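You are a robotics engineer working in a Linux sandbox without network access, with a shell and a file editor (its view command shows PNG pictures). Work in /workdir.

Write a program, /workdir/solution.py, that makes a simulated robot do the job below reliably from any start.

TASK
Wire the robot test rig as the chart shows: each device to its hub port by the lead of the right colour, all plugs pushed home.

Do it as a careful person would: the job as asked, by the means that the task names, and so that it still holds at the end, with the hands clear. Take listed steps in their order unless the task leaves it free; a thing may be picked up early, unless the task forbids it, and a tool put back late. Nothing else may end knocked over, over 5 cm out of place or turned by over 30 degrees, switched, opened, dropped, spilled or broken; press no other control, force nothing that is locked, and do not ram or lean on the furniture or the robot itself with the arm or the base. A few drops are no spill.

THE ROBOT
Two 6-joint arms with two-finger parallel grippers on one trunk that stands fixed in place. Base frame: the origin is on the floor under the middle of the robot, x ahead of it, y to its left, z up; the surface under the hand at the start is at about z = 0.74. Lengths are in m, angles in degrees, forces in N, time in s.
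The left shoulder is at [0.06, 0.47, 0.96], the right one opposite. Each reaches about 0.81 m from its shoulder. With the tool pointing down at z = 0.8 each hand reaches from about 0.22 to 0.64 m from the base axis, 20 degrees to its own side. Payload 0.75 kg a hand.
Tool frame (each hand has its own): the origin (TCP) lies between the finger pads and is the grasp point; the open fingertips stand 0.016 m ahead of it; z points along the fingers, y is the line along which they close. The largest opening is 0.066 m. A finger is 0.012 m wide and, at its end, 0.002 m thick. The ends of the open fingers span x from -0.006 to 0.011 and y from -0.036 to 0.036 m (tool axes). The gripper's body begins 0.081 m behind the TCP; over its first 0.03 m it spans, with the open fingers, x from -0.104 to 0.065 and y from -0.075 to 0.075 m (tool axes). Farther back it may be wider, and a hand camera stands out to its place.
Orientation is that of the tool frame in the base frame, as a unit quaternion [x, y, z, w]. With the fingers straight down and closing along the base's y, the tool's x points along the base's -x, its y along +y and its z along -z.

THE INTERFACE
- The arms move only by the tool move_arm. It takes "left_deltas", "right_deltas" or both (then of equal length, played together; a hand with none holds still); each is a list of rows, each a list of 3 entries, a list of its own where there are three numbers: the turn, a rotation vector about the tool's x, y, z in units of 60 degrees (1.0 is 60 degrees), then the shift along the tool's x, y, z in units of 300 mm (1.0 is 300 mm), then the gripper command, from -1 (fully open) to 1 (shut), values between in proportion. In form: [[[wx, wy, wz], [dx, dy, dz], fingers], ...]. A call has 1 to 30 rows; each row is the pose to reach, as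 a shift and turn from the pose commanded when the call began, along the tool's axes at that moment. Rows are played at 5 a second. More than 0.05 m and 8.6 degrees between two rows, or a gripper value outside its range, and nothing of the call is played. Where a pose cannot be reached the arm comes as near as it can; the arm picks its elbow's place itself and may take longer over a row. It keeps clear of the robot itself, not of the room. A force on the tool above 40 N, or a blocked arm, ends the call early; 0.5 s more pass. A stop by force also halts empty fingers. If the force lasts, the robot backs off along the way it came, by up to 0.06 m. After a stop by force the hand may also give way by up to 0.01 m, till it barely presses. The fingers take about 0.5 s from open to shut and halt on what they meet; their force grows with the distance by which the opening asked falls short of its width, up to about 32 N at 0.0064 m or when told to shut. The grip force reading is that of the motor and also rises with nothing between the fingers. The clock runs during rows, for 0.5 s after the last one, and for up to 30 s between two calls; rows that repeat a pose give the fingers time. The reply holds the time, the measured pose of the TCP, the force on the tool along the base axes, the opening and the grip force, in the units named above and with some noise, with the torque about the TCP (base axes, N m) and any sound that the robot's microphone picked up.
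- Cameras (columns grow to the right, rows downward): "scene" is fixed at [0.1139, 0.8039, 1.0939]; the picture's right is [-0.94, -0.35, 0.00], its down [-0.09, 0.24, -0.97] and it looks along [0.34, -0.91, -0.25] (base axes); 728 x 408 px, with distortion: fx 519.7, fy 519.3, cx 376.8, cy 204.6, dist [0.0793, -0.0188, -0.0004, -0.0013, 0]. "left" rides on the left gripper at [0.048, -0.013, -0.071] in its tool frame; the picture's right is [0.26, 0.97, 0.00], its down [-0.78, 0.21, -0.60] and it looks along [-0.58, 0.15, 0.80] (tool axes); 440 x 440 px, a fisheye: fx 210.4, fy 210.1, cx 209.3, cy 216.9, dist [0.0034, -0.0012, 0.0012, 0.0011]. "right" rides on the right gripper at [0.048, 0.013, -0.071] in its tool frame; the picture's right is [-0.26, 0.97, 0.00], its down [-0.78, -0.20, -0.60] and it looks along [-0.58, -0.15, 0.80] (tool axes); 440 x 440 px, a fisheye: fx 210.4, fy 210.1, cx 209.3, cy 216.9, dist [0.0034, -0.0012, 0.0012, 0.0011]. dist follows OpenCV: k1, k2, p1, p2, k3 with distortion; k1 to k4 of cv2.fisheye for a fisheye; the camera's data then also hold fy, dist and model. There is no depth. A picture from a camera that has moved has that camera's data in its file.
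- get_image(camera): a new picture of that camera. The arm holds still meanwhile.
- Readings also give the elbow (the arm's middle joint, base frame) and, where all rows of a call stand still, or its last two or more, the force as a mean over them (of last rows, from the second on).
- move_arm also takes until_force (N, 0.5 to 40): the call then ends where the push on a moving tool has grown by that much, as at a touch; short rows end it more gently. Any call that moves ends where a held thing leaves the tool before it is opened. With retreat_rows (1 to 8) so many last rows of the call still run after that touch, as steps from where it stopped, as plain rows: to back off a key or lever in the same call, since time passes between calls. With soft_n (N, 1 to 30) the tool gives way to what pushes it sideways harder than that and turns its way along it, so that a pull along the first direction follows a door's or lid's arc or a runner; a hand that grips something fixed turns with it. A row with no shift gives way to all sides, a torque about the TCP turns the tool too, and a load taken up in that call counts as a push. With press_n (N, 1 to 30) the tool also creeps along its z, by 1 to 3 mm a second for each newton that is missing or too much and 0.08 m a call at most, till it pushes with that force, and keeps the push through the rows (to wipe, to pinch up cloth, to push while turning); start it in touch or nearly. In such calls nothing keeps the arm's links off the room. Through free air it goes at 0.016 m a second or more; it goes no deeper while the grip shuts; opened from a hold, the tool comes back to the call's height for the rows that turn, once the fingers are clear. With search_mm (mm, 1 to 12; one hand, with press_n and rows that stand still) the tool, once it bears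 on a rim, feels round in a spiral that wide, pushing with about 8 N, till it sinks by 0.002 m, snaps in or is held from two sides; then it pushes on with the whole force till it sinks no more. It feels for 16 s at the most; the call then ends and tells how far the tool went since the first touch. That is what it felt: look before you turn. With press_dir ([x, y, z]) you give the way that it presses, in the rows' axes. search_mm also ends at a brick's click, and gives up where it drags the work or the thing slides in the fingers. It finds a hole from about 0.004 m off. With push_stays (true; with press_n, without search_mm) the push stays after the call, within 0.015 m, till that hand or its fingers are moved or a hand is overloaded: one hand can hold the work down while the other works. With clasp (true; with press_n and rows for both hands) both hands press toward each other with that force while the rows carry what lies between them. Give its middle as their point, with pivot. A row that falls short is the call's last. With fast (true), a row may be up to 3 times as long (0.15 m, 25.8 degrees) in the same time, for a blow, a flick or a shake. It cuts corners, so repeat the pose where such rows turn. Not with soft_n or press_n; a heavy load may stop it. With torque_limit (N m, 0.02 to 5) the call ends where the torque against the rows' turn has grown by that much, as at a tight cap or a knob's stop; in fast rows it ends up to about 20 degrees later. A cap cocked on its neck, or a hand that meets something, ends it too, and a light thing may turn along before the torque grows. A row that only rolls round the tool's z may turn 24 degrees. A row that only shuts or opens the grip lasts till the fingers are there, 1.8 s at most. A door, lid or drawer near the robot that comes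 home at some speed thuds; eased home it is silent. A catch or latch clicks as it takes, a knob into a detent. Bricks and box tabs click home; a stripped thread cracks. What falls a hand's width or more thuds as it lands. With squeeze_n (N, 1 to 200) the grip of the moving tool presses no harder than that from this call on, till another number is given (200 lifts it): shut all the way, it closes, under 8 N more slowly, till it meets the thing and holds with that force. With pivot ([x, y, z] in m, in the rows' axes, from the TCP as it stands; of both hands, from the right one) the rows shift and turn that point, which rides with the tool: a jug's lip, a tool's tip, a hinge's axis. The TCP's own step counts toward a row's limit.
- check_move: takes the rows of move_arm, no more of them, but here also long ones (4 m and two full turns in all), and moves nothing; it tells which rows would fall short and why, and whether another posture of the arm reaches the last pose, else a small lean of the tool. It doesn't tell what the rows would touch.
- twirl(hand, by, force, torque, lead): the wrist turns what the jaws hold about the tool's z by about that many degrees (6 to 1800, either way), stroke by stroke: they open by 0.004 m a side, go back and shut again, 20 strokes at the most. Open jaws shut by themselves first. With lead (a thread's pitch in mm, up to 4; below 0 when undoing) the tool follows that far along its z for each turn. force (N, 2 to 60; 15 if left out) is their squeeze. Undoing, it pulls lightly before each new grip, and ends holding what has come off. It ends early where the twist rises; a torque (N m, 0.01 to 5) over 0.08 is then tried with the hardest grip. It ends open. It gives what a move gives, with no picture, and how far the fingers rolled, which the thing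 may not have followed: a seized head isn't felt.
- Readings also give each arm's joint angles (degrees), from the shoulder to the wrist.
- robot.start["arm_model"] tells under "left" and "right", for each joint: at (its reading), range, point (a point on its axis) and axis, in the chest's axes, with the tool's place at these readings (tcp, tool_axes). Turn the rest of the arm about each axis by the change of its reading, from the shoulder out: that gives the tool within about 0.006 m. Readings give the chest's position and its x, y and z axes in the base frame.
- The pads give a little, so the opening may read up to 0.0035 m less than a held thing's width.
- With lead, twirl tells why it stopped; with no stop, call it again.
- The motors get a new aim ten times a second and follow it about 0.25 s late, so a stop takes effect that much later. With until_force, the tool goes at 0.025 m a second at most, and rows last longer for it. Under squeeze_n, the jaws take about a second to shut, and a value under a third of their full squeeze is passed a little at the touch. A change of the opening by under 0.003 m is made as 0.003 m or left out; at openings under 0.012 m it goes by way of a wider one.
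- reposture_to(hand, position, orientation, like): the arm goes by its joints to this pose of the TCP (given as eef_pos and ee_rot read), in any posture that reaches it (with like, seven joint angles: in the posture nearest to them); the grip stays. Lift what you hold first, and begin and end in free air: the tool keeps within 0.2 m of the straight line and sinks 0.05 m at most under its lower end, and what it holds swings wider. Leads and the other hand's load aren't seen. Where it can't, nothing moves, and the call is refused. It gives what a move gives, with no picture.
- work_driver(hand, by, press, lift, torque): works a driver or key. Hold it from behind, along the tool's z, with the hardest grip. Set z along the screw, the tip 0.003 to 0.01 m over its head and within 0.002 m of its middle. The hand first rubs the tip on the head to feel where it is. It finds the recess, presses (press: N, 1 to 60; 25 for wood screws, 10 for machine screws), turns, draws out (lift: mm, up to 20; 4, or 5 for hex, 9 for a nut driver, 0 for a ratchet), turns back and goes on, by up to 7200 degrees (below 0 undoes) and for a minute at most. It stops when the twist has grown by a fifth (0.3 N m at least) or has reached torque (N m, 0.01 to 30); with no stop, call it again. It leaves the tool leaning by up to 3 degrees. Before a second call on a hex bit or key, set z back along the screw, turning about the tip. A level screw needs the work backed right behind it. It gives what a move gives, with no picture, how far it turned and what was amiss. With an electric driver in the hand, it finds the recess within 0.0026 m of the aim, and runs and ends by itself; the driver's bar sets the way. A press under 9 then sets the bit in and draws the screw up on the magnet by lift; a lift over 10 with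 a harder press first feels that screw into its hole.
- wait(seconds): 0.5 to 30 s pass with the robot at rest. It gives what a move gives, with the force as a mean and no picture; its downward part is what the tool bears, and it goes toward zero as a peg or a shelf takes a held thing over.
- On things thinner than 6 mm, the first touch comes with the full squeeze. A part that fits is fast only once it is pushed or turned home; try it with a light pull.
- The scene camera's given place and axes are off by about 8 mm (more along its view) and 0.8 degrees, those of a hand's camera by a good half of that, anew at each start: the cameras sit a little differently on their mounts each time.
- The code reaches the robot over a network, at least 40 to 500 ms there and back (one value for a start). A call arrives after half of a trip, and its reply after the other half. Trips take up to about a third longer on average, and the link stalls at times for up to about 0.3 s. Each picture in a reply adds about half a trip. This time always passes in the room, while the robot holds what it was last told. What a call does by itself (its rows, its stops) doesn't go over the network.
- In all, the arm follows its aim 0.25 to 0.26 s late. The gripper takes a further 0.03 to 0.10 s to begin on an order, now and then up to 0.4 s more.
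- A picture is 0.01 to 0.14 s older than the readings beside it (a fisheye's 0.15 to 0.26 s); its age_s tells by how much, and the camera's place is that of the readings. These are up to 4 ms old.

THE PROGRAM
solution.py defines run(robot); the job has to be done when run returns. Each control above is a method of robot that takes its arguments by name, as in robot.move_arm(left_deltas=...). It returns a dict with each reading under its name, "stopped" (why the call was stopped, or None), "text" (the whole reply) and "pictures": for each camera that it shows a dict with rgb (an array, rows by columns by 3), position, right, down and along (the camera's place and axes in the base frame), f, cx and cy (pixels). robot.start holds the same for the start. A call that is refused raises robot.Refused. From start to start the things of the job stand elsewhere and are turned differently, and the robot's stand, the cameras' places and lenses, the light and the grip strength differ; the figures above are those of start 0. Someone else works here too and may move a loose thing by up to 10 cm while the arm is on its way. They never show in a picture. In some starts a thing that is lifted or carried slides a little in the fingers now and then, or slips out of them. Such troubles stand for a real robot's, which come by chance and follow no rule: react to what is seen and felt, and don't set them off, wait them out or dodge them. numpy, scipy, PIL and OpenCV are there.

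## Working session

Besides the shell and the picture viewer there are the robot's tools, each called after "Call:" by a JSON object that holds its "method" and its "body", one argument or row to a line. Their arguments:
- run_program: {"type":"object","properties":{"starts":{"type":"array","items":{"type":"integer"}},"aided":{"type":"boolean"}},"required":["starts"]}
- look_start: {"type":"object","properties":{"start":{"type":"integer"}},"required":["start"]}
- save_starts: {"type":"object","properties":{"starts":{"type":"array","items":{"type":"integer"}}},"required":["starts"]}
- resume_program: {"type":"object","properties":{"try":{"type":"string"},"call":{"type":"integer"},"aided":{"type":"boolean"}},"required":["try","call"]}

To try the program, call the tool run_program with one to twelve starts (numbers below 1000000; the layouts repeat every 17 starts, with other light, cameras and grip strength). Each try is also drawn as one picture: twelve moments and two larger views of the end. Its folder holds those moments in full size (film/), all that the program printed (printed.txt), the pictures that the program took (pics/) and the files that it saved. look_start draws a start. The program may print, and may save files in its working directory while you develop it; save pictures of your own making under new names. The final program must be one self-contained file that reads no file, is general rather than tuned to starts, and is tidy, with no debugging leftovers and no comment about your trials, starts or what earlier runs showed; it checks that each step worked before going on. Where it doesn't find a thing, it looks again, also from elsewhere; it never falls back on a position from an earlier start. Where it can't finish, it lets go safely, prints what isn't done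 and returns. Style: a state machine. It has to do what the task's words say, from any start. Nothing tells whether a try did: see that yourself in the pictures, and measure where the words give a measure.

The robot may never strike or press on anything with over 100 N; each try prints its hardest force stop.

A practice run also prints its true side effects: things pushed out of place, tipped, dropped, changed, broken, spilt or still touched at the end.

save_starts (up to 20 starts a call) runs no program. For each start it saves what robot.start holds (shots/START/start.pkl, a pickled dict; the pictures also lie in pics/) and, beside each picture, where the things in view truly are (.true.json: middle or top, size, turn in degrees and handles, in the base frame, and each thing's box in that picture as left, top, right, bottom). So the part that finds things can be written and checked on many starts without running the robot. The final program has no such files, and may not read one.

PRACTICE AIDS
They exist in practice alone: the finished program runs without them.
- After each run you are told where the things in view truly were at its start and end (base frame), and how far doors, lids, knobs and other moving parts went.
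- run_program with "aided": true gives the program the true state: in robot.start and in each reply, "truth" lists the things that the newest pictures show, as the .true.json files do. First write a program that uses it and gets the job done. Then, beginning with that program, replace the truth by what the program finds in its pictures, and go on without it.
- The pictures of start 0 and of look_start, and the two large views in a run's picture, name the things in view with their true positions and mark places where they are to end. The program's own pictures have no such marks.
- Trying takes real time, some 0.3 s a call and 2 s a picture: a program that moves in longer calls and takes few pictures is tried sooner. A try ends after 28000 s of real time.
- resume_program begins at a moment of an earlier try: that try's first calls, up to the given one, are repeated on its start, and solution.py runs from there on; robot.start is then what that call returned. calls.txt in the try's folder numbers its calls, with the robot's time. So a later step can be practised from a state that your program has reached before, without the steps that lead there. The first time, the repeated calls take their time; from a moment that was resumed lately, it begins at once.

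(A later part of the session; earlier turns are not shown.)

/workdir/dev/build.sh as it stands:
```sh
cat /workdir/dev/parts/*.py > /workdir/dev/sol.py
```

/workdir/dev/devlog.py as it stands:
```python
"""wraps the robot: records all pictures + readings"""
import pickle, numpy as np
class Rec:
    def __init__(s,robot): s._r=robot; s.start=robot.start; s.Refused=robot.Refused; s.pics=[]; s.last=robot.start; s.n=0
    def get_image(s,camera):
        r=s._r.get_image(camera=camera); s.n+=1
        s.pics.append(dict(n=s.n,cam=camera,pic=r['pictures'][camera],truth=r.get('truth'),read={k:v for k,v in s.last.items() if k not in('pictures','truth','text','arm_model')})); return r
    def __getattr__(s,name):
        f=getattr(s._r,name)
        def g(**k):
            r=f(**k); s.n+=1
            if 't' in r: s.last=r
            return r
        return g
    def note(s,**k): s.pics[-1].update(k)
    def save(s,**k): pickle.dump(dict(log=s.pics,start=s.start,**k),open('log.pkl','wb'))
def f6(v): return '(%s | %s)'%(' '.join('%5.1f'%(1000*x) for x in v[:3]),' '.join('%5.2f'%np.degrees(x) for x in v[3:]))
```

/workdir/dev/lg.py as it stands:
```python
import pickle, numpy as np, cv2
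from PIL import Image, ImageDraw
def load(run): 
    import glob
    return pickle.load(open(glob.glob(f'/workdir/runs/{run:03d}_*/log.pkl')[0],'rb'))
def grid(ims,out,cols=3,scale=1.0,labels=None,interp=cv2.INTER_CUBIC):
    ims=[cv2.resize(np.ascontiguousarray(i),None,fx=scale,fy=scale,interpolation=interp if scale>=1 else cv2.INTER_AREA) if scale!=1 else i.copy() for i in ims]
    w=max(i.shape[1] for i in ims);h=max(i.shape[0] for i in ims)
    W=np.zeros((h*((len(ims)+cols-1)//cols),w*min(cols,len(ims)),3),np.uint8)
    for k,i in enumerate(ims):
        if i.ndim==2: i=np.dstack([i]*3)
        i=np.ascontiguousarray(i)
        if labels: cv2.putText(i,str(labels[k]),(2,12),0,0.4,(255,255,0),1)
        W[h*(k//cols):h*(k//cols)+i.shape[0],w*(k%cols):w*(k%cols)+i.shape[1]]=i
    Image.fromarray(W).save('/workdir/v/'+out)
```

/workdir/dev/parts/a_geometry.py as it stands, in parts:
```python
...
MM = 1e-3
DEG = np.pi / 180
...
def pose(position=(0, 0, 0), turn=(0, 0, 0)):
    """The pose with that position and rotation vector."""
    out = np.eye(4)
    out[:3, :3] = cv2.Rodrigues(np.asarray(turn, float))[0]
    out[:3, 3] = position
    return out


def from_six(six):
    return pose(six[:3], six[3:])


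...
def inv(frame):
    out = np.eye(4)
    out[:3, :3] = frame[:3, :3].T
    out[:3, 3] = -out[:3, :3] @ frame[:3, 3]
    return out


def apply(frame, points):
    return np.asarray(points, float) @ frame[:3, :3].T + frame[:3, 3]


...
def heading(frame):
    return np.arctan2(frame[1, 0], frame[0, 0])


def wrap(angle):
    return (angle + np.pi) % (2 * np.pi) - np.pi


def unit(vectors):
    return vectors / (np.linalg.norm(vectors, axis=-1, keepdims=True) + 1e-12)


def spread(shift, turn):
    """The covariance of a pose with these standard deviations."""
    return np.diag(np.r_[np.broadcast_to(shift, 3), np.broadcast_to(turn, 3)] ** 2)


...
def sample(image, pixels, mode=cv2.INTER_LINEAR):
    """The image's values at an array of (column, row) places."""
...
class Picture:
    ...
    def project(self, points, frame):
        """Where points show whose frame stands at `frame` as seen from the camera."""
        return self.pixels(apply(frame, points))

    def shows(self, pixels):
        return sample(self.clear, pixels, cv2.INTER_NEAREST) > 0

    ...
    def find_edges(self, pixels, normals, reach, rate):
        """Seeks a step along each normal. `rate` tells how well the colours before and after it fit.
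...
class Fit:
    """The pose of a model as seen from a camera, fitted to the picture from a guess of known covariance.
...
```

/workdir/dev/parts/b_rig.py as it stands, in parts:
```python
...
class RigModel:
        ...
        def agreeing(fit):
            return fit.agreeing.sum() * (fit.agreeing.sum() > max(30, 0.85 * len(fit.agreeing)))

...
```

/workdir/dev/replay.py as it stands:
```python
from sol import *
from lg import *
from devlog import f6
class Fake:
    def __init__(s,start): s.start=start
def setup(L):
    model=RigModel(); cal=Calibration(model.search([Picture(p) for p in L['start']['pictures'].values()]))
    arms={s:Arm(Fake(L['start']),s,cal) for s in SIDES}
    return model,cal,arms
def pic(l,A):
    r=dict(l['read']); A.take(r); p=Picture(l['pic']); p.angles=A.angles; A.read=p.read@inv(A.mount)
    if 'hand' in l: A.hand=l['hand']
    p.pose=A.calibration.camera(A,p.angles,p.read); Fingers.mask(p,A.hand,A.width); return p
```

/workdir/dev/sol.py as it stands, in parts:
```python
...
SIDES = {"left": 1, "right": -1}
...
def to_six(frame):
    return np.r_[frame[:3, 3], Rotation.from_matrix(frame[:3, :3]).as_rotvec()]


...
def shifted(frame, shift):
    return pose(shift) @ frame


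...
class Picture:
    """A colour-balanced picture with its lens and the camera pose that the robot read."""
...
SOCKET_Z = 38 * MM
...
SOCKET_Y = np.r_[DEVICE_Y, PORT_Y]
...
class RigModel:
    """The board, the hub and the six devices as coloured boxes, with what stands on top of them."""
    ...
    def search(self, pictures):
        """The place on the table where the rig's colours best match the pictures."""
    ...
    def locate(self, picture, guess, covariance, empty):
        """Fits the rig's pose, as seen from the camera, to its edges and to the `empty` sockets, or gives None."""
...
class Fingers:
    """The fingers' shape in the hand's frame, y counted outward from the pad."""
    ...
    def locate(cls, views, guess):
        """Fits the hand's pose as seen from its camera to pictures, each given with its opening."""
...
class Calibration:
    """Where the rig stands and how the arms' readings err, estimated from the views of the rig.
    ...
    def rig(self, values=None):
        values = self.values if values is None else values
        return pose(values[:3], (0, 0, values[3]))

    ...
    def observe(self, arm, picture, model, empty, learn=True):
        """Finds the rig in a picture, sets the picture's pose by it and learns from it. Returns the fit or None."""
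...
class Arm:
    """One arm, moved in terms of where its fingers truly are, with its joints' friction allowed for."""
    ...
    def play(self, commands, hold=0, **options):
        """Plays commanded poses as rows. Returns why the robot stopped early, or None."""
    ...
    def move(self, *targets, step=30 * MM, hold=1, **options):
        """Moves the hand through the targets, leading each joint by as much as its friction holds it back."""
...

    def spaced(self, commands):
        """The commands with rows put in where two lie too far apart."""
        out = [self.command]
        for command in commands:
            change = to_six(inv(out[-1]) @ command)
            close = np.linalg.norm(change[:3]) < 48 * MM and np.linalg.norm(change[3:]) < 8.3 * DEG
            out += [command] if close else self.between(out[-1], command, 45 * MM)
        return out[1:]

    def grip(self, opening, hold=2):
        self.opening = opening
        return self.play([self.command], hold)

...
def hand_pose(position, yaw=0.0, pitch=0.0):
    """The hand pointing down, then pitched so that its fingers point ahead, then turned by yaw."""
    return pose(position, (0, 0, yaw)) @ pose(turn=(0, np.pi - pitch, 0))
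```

View /workdir/v/a.png

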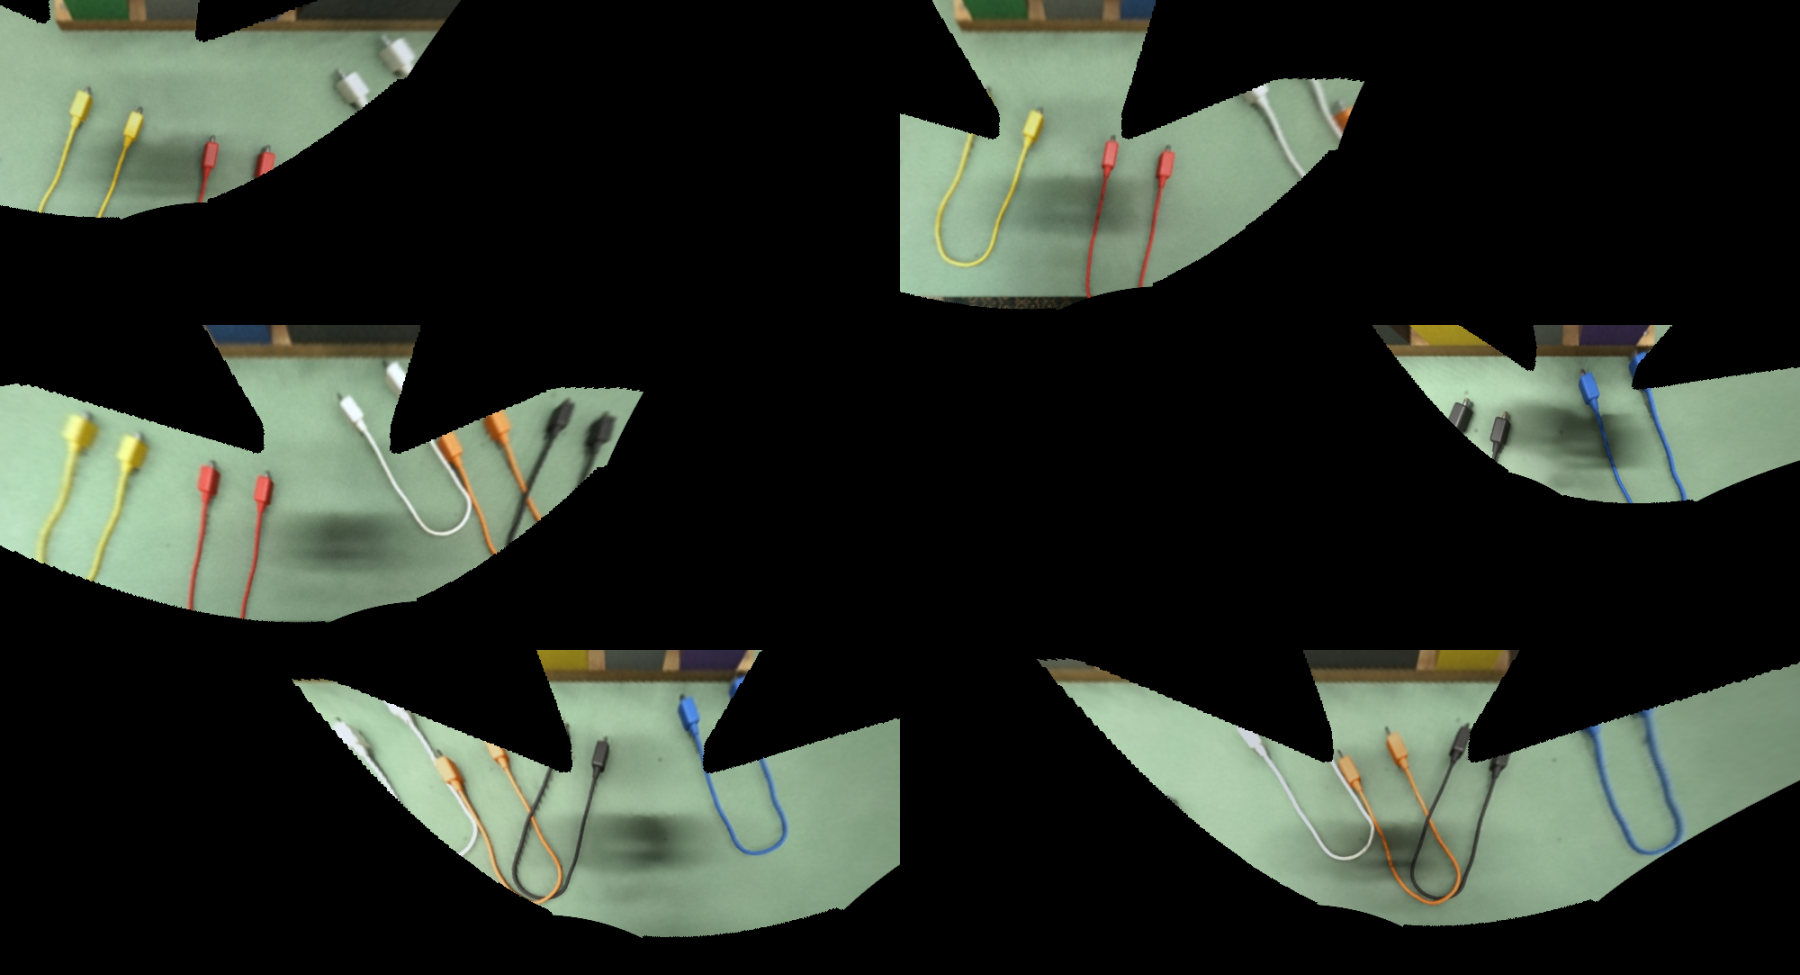

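```bash
cd /workdir/dev; cat > parts/b_zplug.py <<'EOF'


# ---------------------------------------------------------------------------------- the plugs

class PlugModel:
    """The plug of one lead: a rounded box with a strain relief behind and a metal tip in front."""

    HALF, ROUND, TAIL = np.array([13, 7, 7]) * MM, 2 * MM, 25 * MM
    HUES = {"red": (2, 16), "orange": (30.5, 12.5), "yellow": (60, 17), "blue": (216, 22)}
    PINS = ("white", "orange")

    def __init__(self, colour):
        self.colour = colour
        self.length, self.radius = (14 * MM, 1.75 * MM) if colour in self.PINS else (10 * MM, 2.75 * MM)
        self.tip = np.array([self.HALF[0] + self.length, 0, 0])
        inner, rods = self.HALF - self.ROUND, []
        for axis, first, second in itertools.product(range(3), (-1, 1), (-1, 1)):
            ends = inner * np.roll([[-1, first, second], [1, first, second]], axis, axis=1)
            rods.append((ends, (self.ROUND, self.ROUND), 11 if axis == 0 else 6, False))
        rods.append((np.outer([-14 * MM, MM - self.TAIL], [1, 0, 0]), (3.9 * MM, 2.8 * MM), 6, False))
        rods.append((np.outer([14 * MM, self.tip[0] - MM], [1, 0, 0]), (self.radius, self.radius), 7, True))
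        rows = [(point, unit(ends[1] - ends[0]), sign * radius, metal, 2 * rod + (sign > 0))
                for rod, (ends, radii, count, metal) in enumerate(rods) for sign in (-1, 1)
                for point, radius in zip(np.linspace(*ends, count), np.linspace(*radii, count))]
        self.spine, self.along, self.offset, self.metal, self.groups = (np.array(column) for column in zip(*rows))

    def share(self, rgb):
        """How surely each colour is this lead's, from 0 to 1."""
        red, green, blue = np.moveaxis(rgb, -1, 0)
        value = rgb.max(-1)
        saturation = (value - rgb.min(-1)) / (value + 15)
        if self.colour in self.HUES:
            middle, half = self.HUES[self.colour]
            off = np.abs(wrap(np.arctan2(3 ** 0.5 * (green - blue), 2 * red - green - blue) - middle * DEG)) / DEG
            return ramp(off, half + 3, half - 3) * ramp(saturation, 0.17, 0.28)
        grey = ramp((green - (red + blue) / 2) / (green + 15), 0.10, 0.05) * ramp(saturation, 0.25, 0.15)
        return grey * (ramp(value, 85, 125) if self.colour == "white" else ramp(value, 145, 110))

    def gap(self, points):
        """How far points lie outside the plug."""
        body = np.linalg.norm(np.maximum(np.abs(points) - self.HALF + self.ROUND, 0), axis=-1) - self.ROUND
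        x = points[..., 0]
        radius = np.where(x > 0, self.radius, np.interp(x, (-self.TAIL, -self.HALF[0]), (2.7 * MM, 4 * MM)))
        core = np.maximum(np.hypot(points[..., 1], points[..., 2]) - radius, np.maximum(x - self.tip[0], -self.TAIL - x))
        return np.minimum(body, core)

    def outline(self, frame):
        """The points of the silhouette as seen from the camera, the way out from each, and their numbers."""
        eye = inv(frame)[:3, 3]
        outward = unit(np.cross(self.along, self.spine - eye)) * np.sign(self.offset)[:, None]
        points = self.spine + outward * np.abs(self.offset)[:, None]
        beside = points + 0.3 * MM * outward
        rays = beside[:, None] + np.arange(-30, 31, 1.5)[:, None] * MM * unit(beside - eye)[:, None]
        free = np.flatnonzero(self.gap(rays).min(1) > 0)
        return points[free], outward[free], free

    def edges(self, picture, frame, reach):
        """The silhouette's points and where the picture has them."""
        points, outward, used = self.outline(frame)
        pixels, normals = picture.normals(points, self.along[used], frame)
        normals = normals * np.sign(((picture.project(points + MM * outward, frame) - pixels) * normals).sum(1))[:, None]
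        metal = self.metal[used, None]

        def rate(inside, outside):
            if self.colour == "black":
                coloured = self.share(inside) * ramp(outside[..., 1] - inside[..., 1], 5, 30)
            else:
                coloured = np.maximum(self.share(inside) - self.share(outside), 0)
            return np.where(metal, 0.3 * ramp(np.ptp(inside, axis=-1), 45, 25), coloured)

        found, seen = picture.find_edges(pixels, normals, reach, rate)
        seen &= picture.shows(pixels) & picture.shows(found) & (~metal[:, 0] | (reach <= 2))
        return points[seen], found[seen], normals[seen], self.groups[used][seen]

    def likeness(self, picture, frame):
        """How much the picture looks like a plug at that pose (1 at best), and the part of it that is in view."""
        points, outward, used = self.outline(frame)
        metal = self.metal[used]
        inside = picture.project((points - 2 * MM * outward)[~metal], frame)
        outside = picture.project(np.vstack([(points + 2.5 * MM * outward)[~metal], points[metal]]), frame)
        shown, own, other = picture.shows(inside), *(self.share(sample(picture.rgb, pixels)) for pixels in (inside, outside))
        if shown.sum() < 5:
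            return 0.0, 0.0
        return own[shown].mean() - (other * picture.shows(outside)).mean(), shown.mean()

    def fit(self, picture, guess, covariance, reaches=(6, 4, 3, 2)):
        """Fits the plug's pose as seen from the camera. Returns the fit, or None where no such plug shows."""
        fit = Fit(picture, guess, covariance, lambda frame, reach: self.edges(picture, frame, reach), reaches)
        fit.likeness, fit.shown = self.likeness(picture, fit.frame)
        return fit if fit.agreeing.sum() >= 10 and fit.likeness > 0.5 else None

    def on_table(self, picture, rig):
        """All such plugs that the picture shows lying before the rig: their poses and how well each was seen."""
        camera, grain = inv(picture.pose), 1.5 * MM
        ahead, aside = np.arange(0.15, 0.75, grain), np.arange(-0.3, 0.3, grain) + picture.pose[1, 3]
        ground = np.stack(np.meshgrid(ahead, aside, [rig[2, 3] + self.HALF[2]], indexing="ij"), axis=-1)[:, :, 0]
        pixels, local = picture.project(ground, camera), apply(inv(rig), ground)
        free = picture.shows(pixels) & ((local[..., 0] < 0) | (np.abs(local[..., 1]) > 0.39))
        free &= np.linalg.norm(ground - picture.pose[:3, 3], axis=-1) < 1.7 * (picture.pose[2, 3] - rig[2, 3]) + 0.05
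        own = (free & (self.share(sample(cv2.blur(picture.rgb, (2, 2)), pixels + 0.5)) > 0.5)).astype(np.uint8)
        depth = cv2.distanceTransform(cv2.morphologyEx(own, cv2.MORPH_CLOSE, np.ones((2, 2))), cv2.DIST_L2, 5) * grain
        count, blobs, sizes, middles = cv2.connectedComponentsWithStats((depth > 5 * MM).astype(np.uint8))
        found = []
        for blob in np.flatnonzero((sizes[:, 4] > 3) & (sizes[:, 4] * grain ** 2 < 900 * MM ** 2)):
            middle = ground[0, 0] + [middles[blob, 1] * grain, middles[blob, 0] * grain, 0]
            guesses = [camera @ pose(middle, (0, 0, yaw)) for yaw in np.arange(0, 360, 15) * DEG]
            scores = np.array([self.likeness(picture, guess)[0] for guess in guesses])
            fits = [self.fit(picture, guesses[turn % 24], self.LYING) for turn in scores.argmax() + np.array([0, 12])]
            fits = [fit for fit in fits if fit and fit.shown > 0.6]
            if fits:
                best = max(fits, key=lambda fit: fit.likeness + self.cord(picture, fit.frame))
                found.append((picture.pose @ best.frame, best))
        return found

    LYING = spread((5 * MM, 5 * MM, 1.5 * MM), (3 * DEG, 3 * DEG, 15 * DEG))

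    def cord(self, picture, frame):
        """How surely a cord leaves the plug's rear end, from 0 to 1."""
        turns, reaches = np.meshgrid(np.arange(-40, 41, 4) * DEG, np.array([7, 10, 13, 16]) * MM)
        points = np.stack([-self.TAIL - reaches * np.cos(turns), reaches * np.sin(turns), -0.15 * reaches], axis=-1)
        pixels = picture.project(points, frame)
        return np.where(picture.shows(pixels), self.share(sample(picture.rgb, pixels)), 0.3).max(1).mean()
EOF
python - <<'EOF'
s=open('/workdir/dev/parts/a_geometry.py').read()
s=s.replace('''def spread(shift, turn):''','''def ramp(value, zero, one):
    return np.clip((value - zero) / (one - zero), 0, 1)


def spread(shift, turn):''')
open('/workdir/dev/parts/a_geometry.py','w').write(s)
EOF
sh build.sh
cat >> replay.py <<'EOF'
COL=['red','yellow','white','orange','blue','black']
def truth_plugs(tr):
    out=[]
    for t in tr or []:
        if t['name'].endswith('plug') and 'yaw' in t:
            h=np.radians(t['yaw']+90); c=t['name'].split()[0]; d=np.array([np.cos(h),np.sin(h),0])
            out.append((c,np.array(t['centre'])+(-0.001 if c in('white','orange') else 0.001)*d,h))
    return out
def crop(p,m,frame,fit=None,half=40,z=4):
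    c=p.project(np.zeros(3),frame); M=np.array([[z,0,-(c[0]-half)*z],[0,z,-(c[1]-half)*z]])
    im=cv2.warpAffine(p.rgb.clip(0,255).astype(np.uint8),M,(2*half*z,2*half*z),flags=cv2.INTER_CUBIC)
    for q in p.project(m.outline(frame)[0],frame): cv2.circle(im,tuple(int(round(v)) for v in M@[*q,1]),1,(255,0,255),-1)
    if fit is not None:
        for q in fit.pixels: cv2.circle(im,tuple(int(round(v)) for v in M@[*q,1]),1,(0,255,255),-1)
    return im
EOF
cat > t_plug.py <<'EOF'
from replay import *
import time
V=pickle.load(open('v8.pkl','rb')); L=load(8); T=truth_plugs(L['start']['truth']); rig=pose([.5333,.0516,.7393])
ims=[];lab=[]
for i,p in enumerate(V):
    t=time.time(); s=''
    for c in COL:
        m=PlugModel(c)
        for F,f in m.on_table(p,rig):
            tt=[x for x in T if x[0]==c]
            if tt:
                x=min(tt,key=lambda x:np.linalg.norm(x[1]-F[:3,3])); e=(F[:3,3]-x[1])*1000; e='%.0f,%.0f,%.0f %.0f'%(*e,np.degrees(wrap(heading(F)-x[2])))
            else: e='%.0f,%.0f %.0f'%(*F[:2,3]*1000,np.degrees(heading(F)))
            s+=' | %s %s L%.2f'%(c[:3],e,f.likeness)
            if i in(4,6,11,13): ims.append(crop(p,m,f.frame,f,half=28,z=4)); lab.append('%d %.2f %d/%d'%(i,f.likeness,f.agreeing.sum(),len(f.agreeing)))
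    print(i,round(time.time()-t,1),s)
grid(ims,'a.png',cols=7,labels=lab)
EOF
python t_plug.py
```

```text
0 0.5  | red -5,1,-1 -179 L0.78 | red -6,2,-0 -0 L0.95 | yel -6,2,-1 -0 L0.90 | yel -6,2,-1 -3 L0.80 | whi -1,-7,-1 -25 L0.51 | whi -4,-1,-1 -5 L0.56
1 0.6  | red -5,1,0 -0 L0.98 | red -6,2,-1 -1 L0.95 | yel -6,2,0 -3 L0.76 | yel -5,2,-1 175 L0.76 | whi -1,-4,-1 -16 L0.52 | ora -6,1,-0 -2 L0.87 | ora -5,1,-0 -1 L0.87
2 0.5  | red -6,2,-1 1 L0.91 | red -7,2,-1 1 L0.95 | whi -5,1,-1 -1 L0.86 | whi -5,1,-2 -0 L0.71 | ora -7,2,-0 -176 L0.73
3 0.5  | red -6,2,1 -1 L0.94 | red -6,3,-1 -0 L0.91 | yel -6,2,0 0 L0.88 | yel -7,-1,1 -3 L0.89 | whi -7,2,0 -0 L0.66 | whi -5,1,-0 -2 L0.66
4 0.3  | yel -7,3,-1 -0 L0.88 | yel -7,2,-0 -2 L0.86
5 0.4  | red -6,1,0 -0 L0.98 | red -6,1,0 -0 L0.98 | yel -5,2,-1 -0 L0.84 | ora -0,4,0 -89 L0.64
6 0.7  | red -6,2,-1 -1 L0.98 | red -6,3,-1 1 L0.96 | yel -6,3,-0 -1 L0.75 | yel -6,2,-0 -18 L0.81 | whi -5,2,-1 1 L0.69 | ora -8,1,-1 1 L0.88 | ora -7,1,-0 1 L0.93
7 0.4  | ora -7,0,0 -0 L0.78 | blu -7,2,-0 1 L0.98 | blu -7,1,-1 2 L0.92 | bla 442,-167 -14 L0.65 | bla 457,-121 -21 L0.60
8 0.6  | whi -4,5,-2 2 L0.65 | whi -1,8,-1 3 L0.64 | ora -11,-1,0 4 L0.55 | ora -6,1,-0 -1 L0.96 | blu -7,2,-1 3 L0.93 | blu -7,2,-0 2 L0.92 | bla 443,-167 -15 L0.84 | bla 458,-122 -21 L0.62
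9 0.5  | whi -5,2,-1 -1 L0.89 | ora -6,1,-0 -0 L0.96 | ora -7,1,0 1 L0.94 | blu -8,4,1 -1 L0.93 | bla 442,-167 -13 L0.54 | bla 458,-123 -20 L0.57
10 0.5  | whi -1,6,-2 2 L0.72 | ora -7,1,0 -0 L0.95 | ora -7,1,0 -1 L0.98 | blu -9,6,1 -1 L0.94 | bla 459,-123 -21 L0.71
11 0.3  | blu -7,2,-1 0 L0.98 | bla 441,-167 -14 L0.63
12 0.5  | whi -6,4,-0 -170 L0.55 | whi -11,-2,-1 7 L0.61 | ora -10,-2,-0 3 L0.58 | ora -10,-1,-1 3 L0.74 | blu -6,1,-1 1 L0.93
13 0.5  | whi -7,2,-0 2 L0.89 | ora -7,1,-1 -0 L0.92 | ora -6,1,-0 1 L0.94
```

View /workdir/v/a.png

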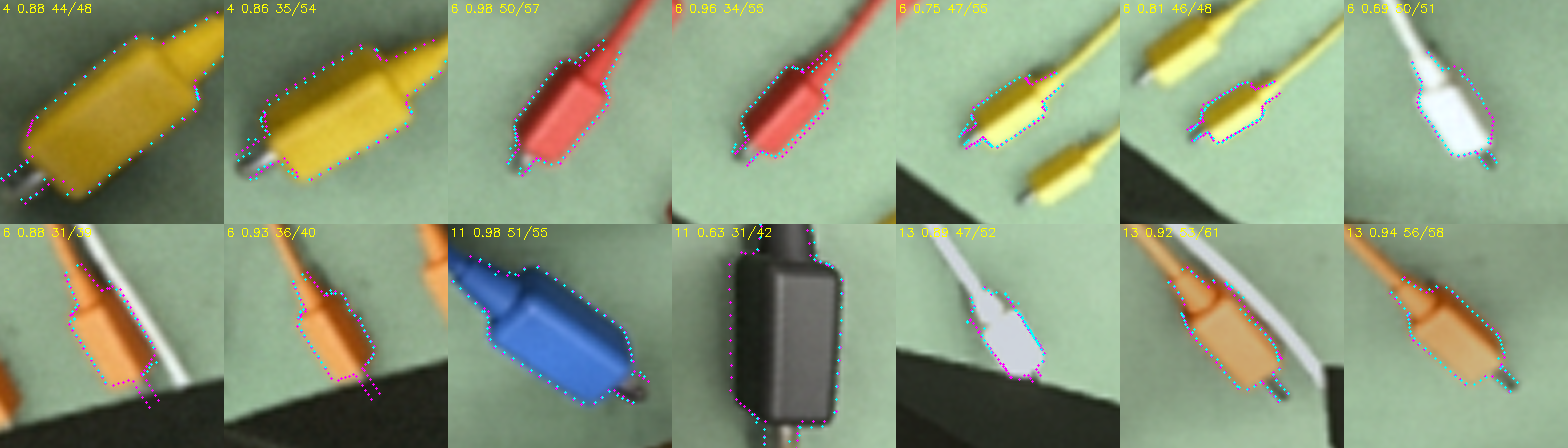

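```bash
cd /workdir/dev; python - <<'EOF'
s=open('parts/b_zplug.py').read()
s=s.replace('''        return grey * (ramp(value, 85, 125) if self.colour == "white" else ramp(value, 145, 110))
''','''        if self.colour == "white":
            return grey * ramp(value, 85, 125)
        return np.maximum(grey * ramp(value, 145, 110), ramp(value, 45, 32) * ramp(saturation, 0.35, 0.25))
''')
open('parts/b_zplug.py','w').write(s)
s=open('parts/c_arm.py').read()
s=s.replace('''    def spaced(self, commands):''','''    def settle(self, target, tolerance, tries=3):
        """Moves again till the hand is within the tolerance of the target."""
        for _ in range(tries):
            if np.linalg.norm(self.pose[:3, 3] - target[:3, 3]) < tolerance or self.move(target):
                break

    def spaced(self, commands):''')
open('parts/c_arm.py','w').write(s)
EOF
sh build.sh
cat > exp1.py <<'EOF'
from sol import *
from devlog import *
from replay import truth_plugs
np.set_printoptions(precision=2,suppress=True,linewidth=200)
class X:
  def __init__(s,robot):
    s.robot=robot=Rec(robot); s.model=RigModel()
    s.cal=Calibration(s.model.search([Picture(p) for p in robot.start['pictures'].values()]))
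    s.arms=[Arm(robot,k,s.cal) for k in SIDES]; s.empty=set(range(12)); s.views=[]
  def look(s,A,learn=False,tag=''):
    p=A.look(); b=p.pose; f=s.cal.observe(A,p,s.model,s.empty,learn); p.rig=f
    s.robot.note(pose=p.pose,hand=A.hand,tag=tag,rig=s.cal.rig(),width=A.width)
    A.anchor=p.pose@inv(s.cal.camera(A,p.angles,p.read))
    if not learn: print('   look',tag,f and (int(f.agreeing.sum()),int((f.groups<0).sum()//16)),f6(to_six(inv(b@A.hand)@p.pose@A.hand)))
    return p
  def survey(s,A,B):
    g=A.sign; B.move(hand_pose([0.3,-g*0.38,0.95],0,0)); x,y=s.cal.rig()[:2,3]
    A.move(hand_pose([0.32,g*0.3,0.86]),hold=3); v=[(A.look(),A.width)]; A.grip(0.02,4); v.append((A.look(),A.width)); A.grip(0.066)
    f=Fingers.locate(v,A.hand); A.hand=f.frame
    for k,(dx,dy,z,yaw,pitch) in enumerate(((-.10,.27,.88,0,20),(-.10,.16,.88,-25,25),(-.10,.07,.86,20,25),(-.07,.13,.82,0,20),(-.07,.30,.82,10,15),(-.15,.2,.89,0,5))):
        A.move(hand_pose([x+dx,g*max(g*y+dy,0.04),z],g*yaw*DEG,pitch*DEG),hold=3); s.views.append((A,s.look(A,True)))
  def find(s,m):
    out=[]
    for A,p in s.views:
        s.cal.observe(A,p,s.model,s.empty,False)
        out+=[(np.linalg.norm(f.frame[:3,3]),F) for F,f in m.on_table(p,s.cal.rig()) if f.likeness>.6]
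    res=[]
    for d,F in sorted(out,key=lambda x:x[0]):
        if all(np.linalg.norm(F[:3,3]-G[:3,3])>.015 for G in res): res.append(F)
    return res
  def pick(s,A,m,F,pitch=20,tip=1.5):
    th=pitch*DEG; G=hand_pose([-3*MM,0,(tip-7+7.8*np.sin(th)+16*np.cos(th))*MM],0,th)
    flat=lambda F: pose([F[0,3],F[1,3],s.cal.rig()[2,3]+7*MM],(0,0,heading(F)))
    A.opening=0.032
    A.move(shifted(A.pose,[0,0,max(0,.83-A.pose[2,3])]),shifted(flat(F)@G,[0,0,.06]),hold=3)
    for up in (.022,0):
        p=s.look(A,tag='pre'); c=m.on_table(p,s.cal.rig()); F2,f=min(c,key=lambda x:np.linalg.norm(x[0][:3,3]-F[:3,3]))
        print('   plug',f6(to_six(inv(F)@F2)),round(f.likeness,2),f.agreeing.sum(),len(f.agreeing)); F=F2
        T=shifted(flat(F)@G,[0,0,up]); A.move(shifted(T,[0,0,.004]),step=.012,hold=2); print('   land',(A.pose[:3,3]-T[:3,3])*1000-[0,0,4])
        A.move(T,hold=2); print('   land',(A.pose[:3,3]-T[:3,3])*1000,A.force)
    A.grip(0,4); print('   grip',A.width,A.reply[A.side+'_gripper_force'],(A.pose[:3,3]-T[:3,3])*1000,A.force)
    held=inv(A.pose)@F; A.move(shifted(A.pose,[0,0,.05]),step=.015,hold=2)
    print('   held exp',f6(to_six(G@held)))
    s.G=G; held[1,3]=0
    return s.inhand(A,m,s.look(A,tag='lifted'),held,spread((3*MM,.5*MM,2*MM),(1*DEG,5*DEG,2*DEG)))
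  def inhand(s,A,m,p,held,cov):
    f=m.fit(p,A.hand@held,cov); held=inv(A.hand)@f.frame; s.robot.note(plug=f.frame,colour=m.colour)
    print('   held fit',f6(to_six(s.G@held)),round(f.likeness,2),f.agreeing.sum(),len(f.agreeing),'sd',f6(np.sqrt(np.diag(f.covariance)))); return held
  def tip(s,A,m,held,k): return (apply(inv(s.cal.rig())@A.pose@held,m.tip)-[0,SOCKET_Y[k],SOCKET_Z])*1000
  def aim(s,m,held,k,d,dz=0,dy=0): return s.cal.rig()@pose([d*MM-m.tip[0],SOCKET_Y[k]+dy*MM,SOCKET_Z+dz*MM])@inv(held)
  def show(s,A,m,held,k,tag=''):
    t=A.reply['text']; snd=[l for l in t.split('\n') if 'sound' in l.lower() or 'heard' in l.lower() or 'click' in l.lower()]
    print('  ',tag,'tip',s.tip(A,m,held,k),'F',A.force,A.width,A.reply['stopped'],snd)
EOF
cat > ../solution.py <<'EOF'
import sys; sys.path.insert(0,'/workdir/dev')
from exp1 import *
def run(robot):
    s=X(robot); A,B=s.arms
    try:
        s.survey(A,B); m=PlugModel('yellow'); P=s.find(m); print([f6(to_six(F)) for F in P])
        held=s.pick(A,m,max(P,key=lambda F:F[1,3])); k=1
        A.move(s.aim(m,held,k,-20,25),s.aim(m,held,k,-16),hold=3); s.show(A,m,held,k)
        cov=spread((1*MM,.3*MM,1*MM),(.5*DEG,2*DEG,1*DEG))
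        for d in (-10,-5,-2):
            held=s.inhand(A,m,s.look(A,tag='aim'),held,cov); s.show(A,m,held,k,'seen')
            A.move(s.aim(m,held,k,d),step=.003,hold=2); s.show(A,m,held,k,d)
        for d in (1,4,7,10,13,16,19,22):
            A.play([shifted(A.command,[.003,0,0])],2); s.show(A,m,held,k,d)
            if d in(4,13,22): h=s.inhand(A,m,s.look(A,tag='push'),held,cov); s.show(A,m,h,k,'seen')
        print(A.reply['text'])
        A.play([shifted(A.command,[-.004,0,0])],2); s.show(A,m,held,k,'relax')
        A.grip(0.024,3); s.show(A,m,held,k,'open'); s.look(A,tag='open'); A.move(shifted(A.pose,[-.005,0,.04]),step=.01,hold=2); s.look(A,tag='above')
        A.grip(.066); A.move(shifted(A.pose,[-.06,-.03,.04]),hold=2); s.look(A,tag='far')
    finally: s.robot.save()
EOF
```

```text
(no output)
```

Call:
{"method": "run_program", "body": {
  "starts": [0],
  "aided": true
}}

```text
start 0: the program ran to its end; ended at 75 s after 54 calls; force stops 0; side effects: none; picture: runs/009_start0/film.png
truly, at the start (base frame, m): red lead middle [0.261, 0.168, 0.744]; red plug middle [0.342, 0.242, 0.747], turned -62.0 degrees; red plug middle [0.367, 0.186, 0.747], turned -65.0 degrees; yellow lead middle [0.331, 0.235, 0.743]; yellow plug middle [0.414, 0.305, 0.747], turned -66.0 degrees; yellow plug middle [0.439, 0.249, 0.747], turned -67.0 degrees; white lead middle [0.261, 0.042, 0.744]; white plug middle [0.345, 0.111, 0.747], turned -66.0 degrees; white plug middle [0.372, 0.056, 0.747], turned -70.0 degrees; orange lead middle [0.261, -0.036, 0.743]; orange plug middle [0.371, -0.054, 0.747], turned -116.0 degrees; orange plug middle [0.344, -0.11, 0.747], turned -116.0 degrees; blue lead middle [0.284, -0.368, 0.743]; blue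 plug middle [0.374, -0.307, 0.747], turned -73.0 degrees; blue plug middle [0.393, -0.367, 0.747], turned -73.0 degrees; black lead middle [0.28, -0.184, 0.743]
truly, at the end (base frame, m): red lead middle [0.261, 0.169, 0.744]; red plug middle [0.344, 0.243, 0.747], turned -65.0 degrees; red plug middle [0.367, 0.186, 0.747], turned -65.0 degrees; yellow lead middle [0.363, 0.228, 0.752]; yellow plug middle [0.475, 0.255, 0.778], turned -90.0 degrees; yellow plug middle [0.443, 0.247, 0.747], turned -51.0 degrees; white lead middle [0.261, 0.042, 0.744]; white plug middle [0.345, 0.111, 0.747], turned -66.0 degrees; white plug middle [0.372, 0.056, 0.747], turned -70.0 degrees; orange lead middle [0.261, -0.036, 0.743]; orange plug middle [0.371, -0.054, 0.747], turned -116.0 degrees; orange plug middle [0.344, -0.11, 0.747], turned -116.0 degrees; blue lead middle [0.284, -0.368, 0.743]; blue plug middle [0.374, -0.307, 0.747], turned -73.0 degrees; blue plug middle [0.393, -0.367, 0.747], turned -73.0 degrees; black lead middle [0.28, -0.184, 0.743]
  -2 tip [-3.63  0.58 -0.13] F [-4.4  3.   0.4] 0.013 None []
   1 tip [ 0.27  0.38 -0.48] F [-5.1  2.2  0.4] 0.013 None []
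   4 tip [ 1.82  0.29 -0.46] F [-6.2  3.4  1.9] 0.013 None []
   look push (327, 1) (  0.6  -0.1   0.9 | -0.09 -0.29  0.11)
   held fit (  0.0   0.1  -0.2 |  2.68 -1.34  0.17) 0.89 11 16 sd (  0.5   0.2   0.4 |  0.48  1.20  0.51)
   seen tip [ 2.04 -0.08 -0.61] F [-6.2  3.4  1.9] 0.013 None []
   7 tip [ 3.66 -0.02 -0.84] F [-10.8   3.9   4.2] 0.013 None []
   10 tip [ 4.12 -0.1  -0.91] F [-16.4   5.9   8.6] 0.013 None []
   13 tip [ 6.9  -0.22 -1.03] F [-19.5   7.5   9.9] 0.013 None []
   look push (322, 1) (  1.0  -0.1   0.7 | -0.18 -0.24  0.07)
   held fit ( -1.0  -0.1   0.5 |  2.69 -1.26 -0.29) 0.9 12 15 sd (  0.5   0.1   0.5 |  0.47  1.19  0.35)
   seen tip [ 5.41 -0.54 -0.29] F [-19.5   7.5   9.9] 0.013 None []
   16 tip [10.67 -0.09 -1.24] F [-16.    7.1   9.2] 0.013 None ['heard: snap']
   19 tip [10.89 -0.12 -1.58] F [-22.6   8.   12. ] 0.013 None []
   22 tip [11.22 -0.14 -2.31] F [-27.   10.3  15.2] 0.0128 None []
   look push (343, 2) (  0.8  -0.2   0.7 | -0.20 -0.12  0.09)
   held fit ( -1.6  -0.1   1.1 |  2.72 -2.21 -0.29) 0.93 15 17 sd (  0.5   0.1   0.4 |  0.46  1.30  0.39)
   seen tip [ 9.68 -0.46 -0.78] F [-27.   10.3  15.2] 0.0128 None []
t: 64.8
left_eef_pos: [0.4752, 0.2561, 0.7882]
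left_ee_rot: [-0.008, 0.988, -0.02, 0.151]
left_contact_force: [-27.0, 10.3, 15.2]
left_mean force: [-26.55, 9.95, 14.94]
left_torque: [0.0, 0.02, -0.05]
left_gripper_width: 0.0128
left_gripper_force: 32.5
left_joint angles: [30.2, 29.6, 0.0, 105.6, -14.0, 29.4, 42.3]
left_elbow: [0.2329, 0.37, 1.1919]
right_eef_pos: [0.2991, -0.3811, 0.9516]
right_ee_rot: [0.002, 1.0, 0.008, 0.005]
right_contact_force: [0.3, 0.7, -0.4]
right_mean force: [0.39, -0.08, 0.03]
right_torque: [-0.01, -0.03, 0.03]
right_gripper_width: 0.066
right_gripper_force: 0.0
right_joint angles: [19.8, -16.0, 0.0, 128.2, 0.8, 67.1, 19.6]
right_elbow: [0.036, -0.479, 1.2651]
left joints allow a turn about the tool's z of: [210.0, -130.0]
chest position: [-0.0005, 0.0002, 0.96]
chest axes: [[1.0, 0.0, 0.0007], [0.0, 1.0, -0.0001], [-0.0007, 0.0001, 1.0]]
   relax tip [11.54 -0.15 -2.55] F [-18.3   4.8  15.7] 0.0128 None []
   open tip [17.25 -0.29 -0.8 ] F [-5.2  2.3  2. ] 0.0238 None []
   look open (347, 2) (  0.9   0.1   1.0 | -0.22 -0.14  0.06)
   look above (444, 2) (  1.0   0.6   1.1 | -0.31 -0.18  0.07)
   look far (552, 0) ( -0.1   0.1   0.3 | -0.16  0.01  0.01)
```

```bash
cd /workdir/dev; head -32 ../runs/009_start0/printed.txt; cat > show.py <<'EOF'
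import sys
from replay import *
def show(run,sel=None,tags=None,half=70,z=3,cols=4,out='a.png',full=False):
    L=load(run); ims=[];lab=[]
    for i,l in enumerate(L['log']):
        if sel is not None and i not in sel: continue
        if tags and l.get('tag') not in tags: continue
        p=Picture(l['pic'])
        if full: im=p.rgb.clip(0,255).astype(np.uint8)
        elif 'plug' in l: im=crop(p,PlugModel(l['colour']),l['plug'],None,half,z)
        else:
            c=p.project(np.array([0,0,.012]),l['hand']); M=np.array([[z,0,-(c[0]-half)*z],[0,z,-(c[1]-half)*z]])
            im=cv2.warpAffine(p.rgb.clip(0,255).astype(np.uint8),M,(2*half*z,2*half*z),flags=cv2.INTER_CUBIC)
        ims.append(im); lab.append('%d %s'%(i,l.get('tag','')))
    grid(ims,out,cols=cols,labels=lab)
if __name__=='__main__': exec('show(%s)'%sys.argv[1])
EOF
python show.py "9,range(8,20)"
```

```text
['(410.1 307.0 746.8 |  3.06  1.27 24.32)', '(436.5 249.7 746.1 | -3.96 -0.44 22.68)']
   look pre (314, 3) (  0.5  -1.5  -0.4 | -0.30  0.03 -0.05)
   plug (  1.5  -0.1  -1.7 | -1.50  0.11  0.30) 0.87 37 49
   land [-0.05  0.33 -0.54]
   land [-0.28  1.16  0.28] [-2.9  2.1  1.9]
   look pre (199, 1) (  1.3  -1.6  -0.3 | -0.03 -0.11 -0.11)
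   plug ( -0.9   0.0   1.2 |  0.61 -1.14  1.82) 0.92 45 52
   land [0.19 0.17 0.57]
   land [ 0.29 -0.39  0.18] [-2.1  2.1  1.7]
   grip 0.013 32.0 [ 0.88 -1.69  0.46] [-2.3  1.9  3.3]
   held exp ( -0.1   2.0  -1.1 |  2.65 -0.43  0.11)
   look lifted (217, 1) (  1.2  -1.1  -0.1 | -0.22 -0.32 -0.12)
   held fit ( -0.1   0.1  -0.1 |  2.86 -1.38 -0.10) 0.92 14 18 sd (  0.5   0.1   0.5 |  0.79  1.31  0.46)
    tip [-16.16   2.12   0.14] F [-4.4  2.4  1.9] 0.013 None []
   look aim (265, 1) (  0.9   0.1   0.3 |  0.13 -0.24  0.20)
   held fit ( -0.0  -0.0   0.2 |  2.65  0.49 -0.36) 0.85 12 12 sd (  0.5   0.1   0.4 |  0.46  1.36  0.45)
   seen tip [-16.38   2.92  -0.77] F [-4.4  2.4  1.9] 0.013 None []
   -10 tip [-11.01  -0.74   0.8 ] F [-3.8  2.7  0.8] 0.013 None []
   look aim (310, 2) (  0.5  -0.4   0.4 |  0.00 -0.05  0.11)
   held fit ( -0.0  -0.0  -0.1 |  2.67 -0.67 -0.79) 0.91 13 14 sd (  0.5   0.1   0.4 |  0.48  1.05  0.58)
   seen tip [-10.5   -1.68   0.63] F [-3.8  2.7  0.8] 0.013 None []
   -5 tip [-6.19  0.1  -1.11] F [-3.7  3.4  0.8] 0.013 None []
   look aim (294, 1) (  0.9   0.4   0.7 |  0.07 -0.37  0.18)
   held fit (  0.0   0.1  -0.2 |  2.64 -1.16 -0.10) 0.93 12 15 sd (  0.4   0.1   0.4 |  0.46  1.07  0.39)
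   seen tip [-6.25  0.74 -1.53] F [-3.7  3.4  0.8] 0.013 None []
   -2 tip [-3.63  0.58 -0.13] F [-4.4  3.   0.4] 0.013 None []
   1 tip [ 0.27  0.38 -0.48] F [-5.1  2.2  0.4] 0.013 None []
   4 tip [ 1.82  0.29 -0.46] F [-6.2  3.4  1.9] 0.013 None []
   look push (327, 1) (  0.6  -0.1   0.9 | -0.09 -0.29  0.11)
   held fit (  0.0   0.1  -0.2 |  2.68 -1.34  0.17) 0.89 11 16 sd (  0.5   0.2   0.4 |  0.48  1.20  0.51)
   seen tip [ 2.04 -0.08 -0.61] F [-6.2  3.4  1.9] 0.013 None []
   7 tip [ 3.66 -0.02 -0.84] F [-10.8   3.9   4.2] 0.013 None []
```

View /workdir/v/a.png

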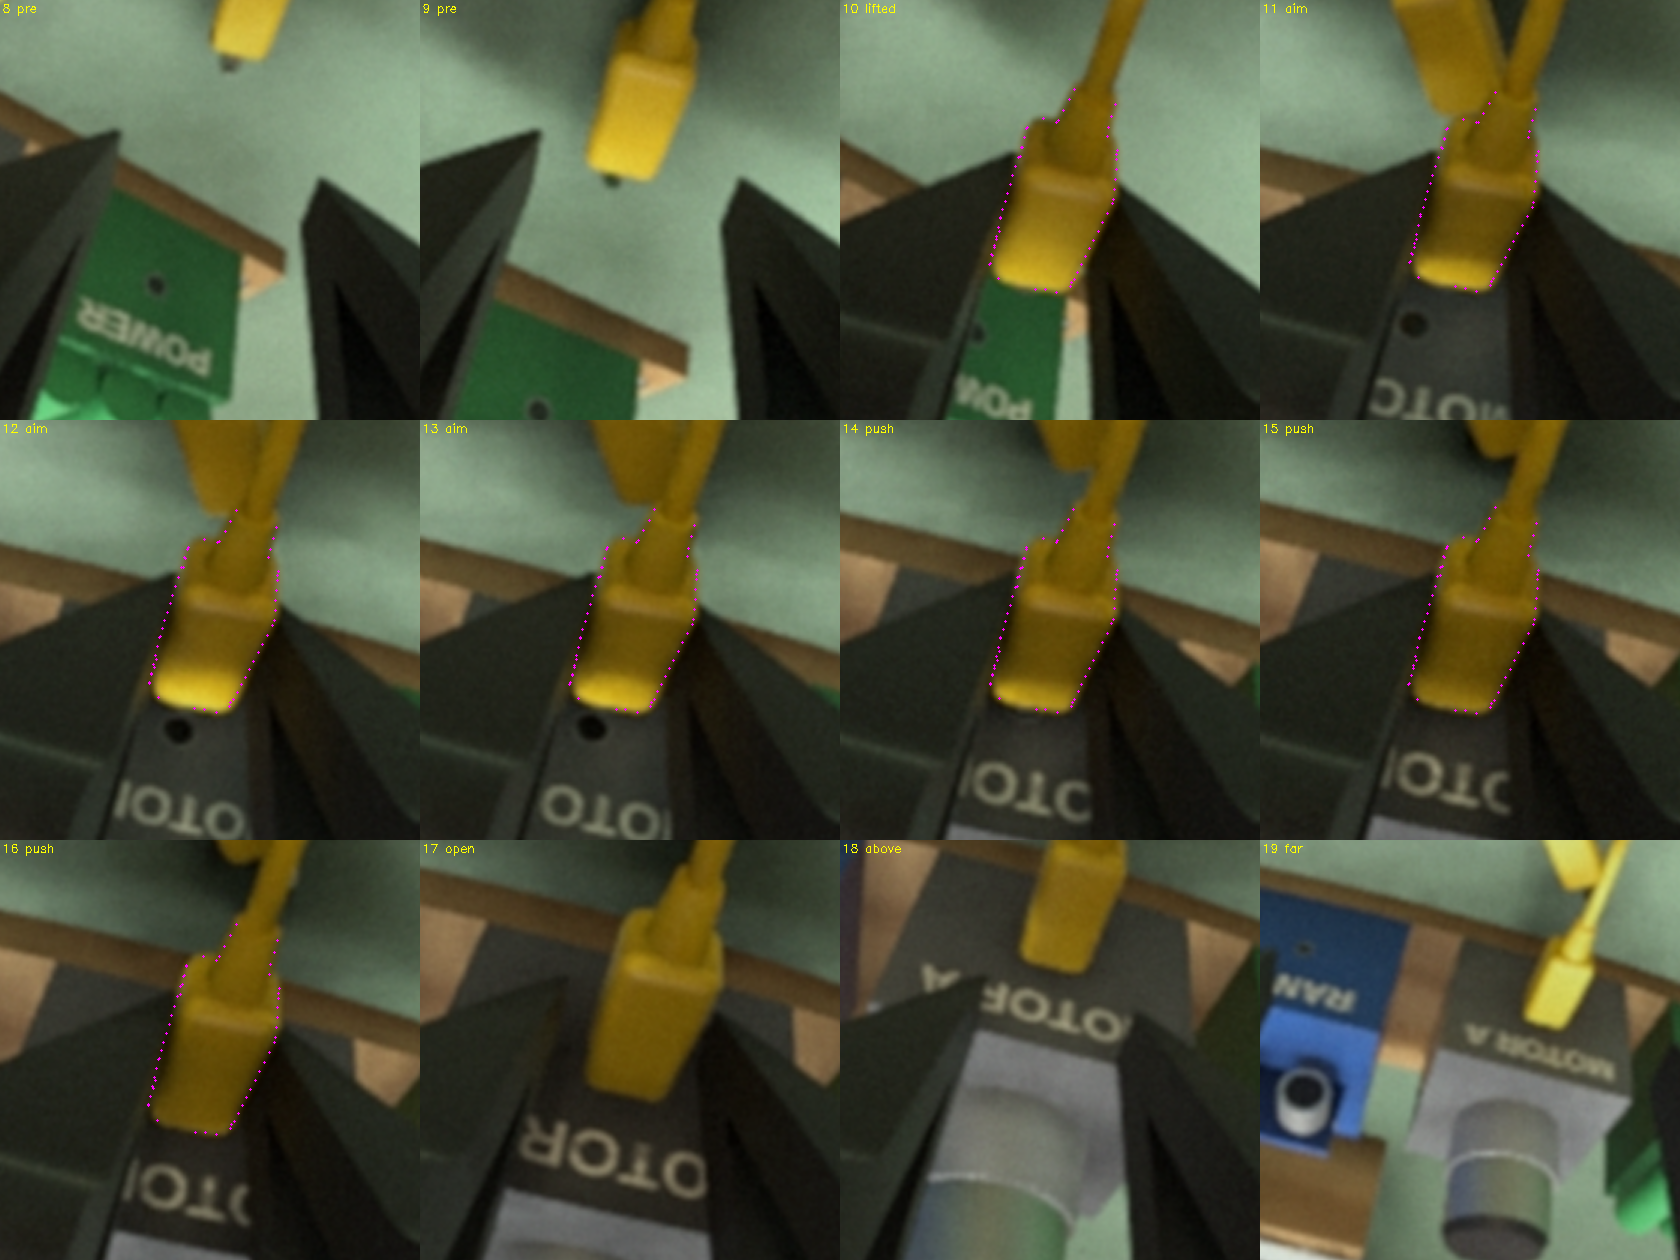

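```bash
cd /workdir/dev
python - <<'EOF'
s=open('exp1.py').read()
s=s.replace("s.G=G; held[1,3]=0","s.G=G; e=to_six(G@held); e[[1,3,5]]=0; held=inv(G)@from_six(e)")
s=s.replace("spread((3*MM,.5*MM,2*MM),(1*DEG,5*DEG,2*DEG))","spread((3*MM,.3*MM,1.5*MM),(.3*DEG,2*DEG,.5*DEG))")
open('exp1.py','w').write(s)
import json,glob
d=json.load(open(glob.glob('/workdir/shots/0/pics/*scene.true.json')[0]))
for t in (d if isinstance(d,list) else d.get('things',d)):
    if 'plug' not in t['name'] and 'lead' not in t['name']: print(t)
EOF
cat > ../solution.py <<'EOF'
import sys; sys.path.insert(0,'/workdir/dev')
from exp1 import *
def run(robot):
    s=X(robot); A,B=s.arms
    try:
      s.survey(A,B)
      for col,k in (('white',2),('red',0)):
        m=PlugModel(col); P=s.find(m)
        held=s.pick(A,m,max(P,key=lambda F:F[1,3]),pitch=15)
        A.move(s.aim(m,held,k,-20,25),s.aim(m,held,k,-12),hold=3)
        s.look(A,tag='aim')
        for dy,dz in ((1.2,0),(2.2,0),(3.2,0),(-1.2,0),(-2.2,0),(-3.2,0),(0,1.2),(0,2.2),(0,3.2),(0,-1.2),(0,-2.2),(0,-3.2)):
            for d in (-10,-6,-3,-1): A.move(s.aim(m,held,k,d,dz,dy),step=.004,hold=1)
            a=s.tip(A,m,held,k); A.play([shifted(A.command,[x*MM,0,0]) for x in (2,4,6,8)],2); print(col,'from',a,'to',s.tip(A,m,held,k),A.force)
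            A.play([shifted(A.command,[-x*MM,0,0]) for x in (6,12,18)])
        for d in (-10,-6,-3,-1): A.move(s.aim(m,held,k,d,2.5,2.5),step=.004,hold=1)
        s.show(A,m,held,k,'before search')
        A.play([A.command],2,press_n=22,search_mm=5,press_dir=list(A.pose[:3,:3].T@[1,0,0])); s.show(A,m,held,k,'search'); print(A.reply['text'][:700]); print(list(A.reply))
        s.look(A,tag='searched')
        A.command=A.read; A.grip(0.024,3); s.show(A,m,held,k,'open');  A.move(shifted(A.pose,[-.005,0,.04]),step=.01,hold=2); s.look(A,tag='above')
    finally: s.robot.save()
EOF
```

```text
(no output)
```

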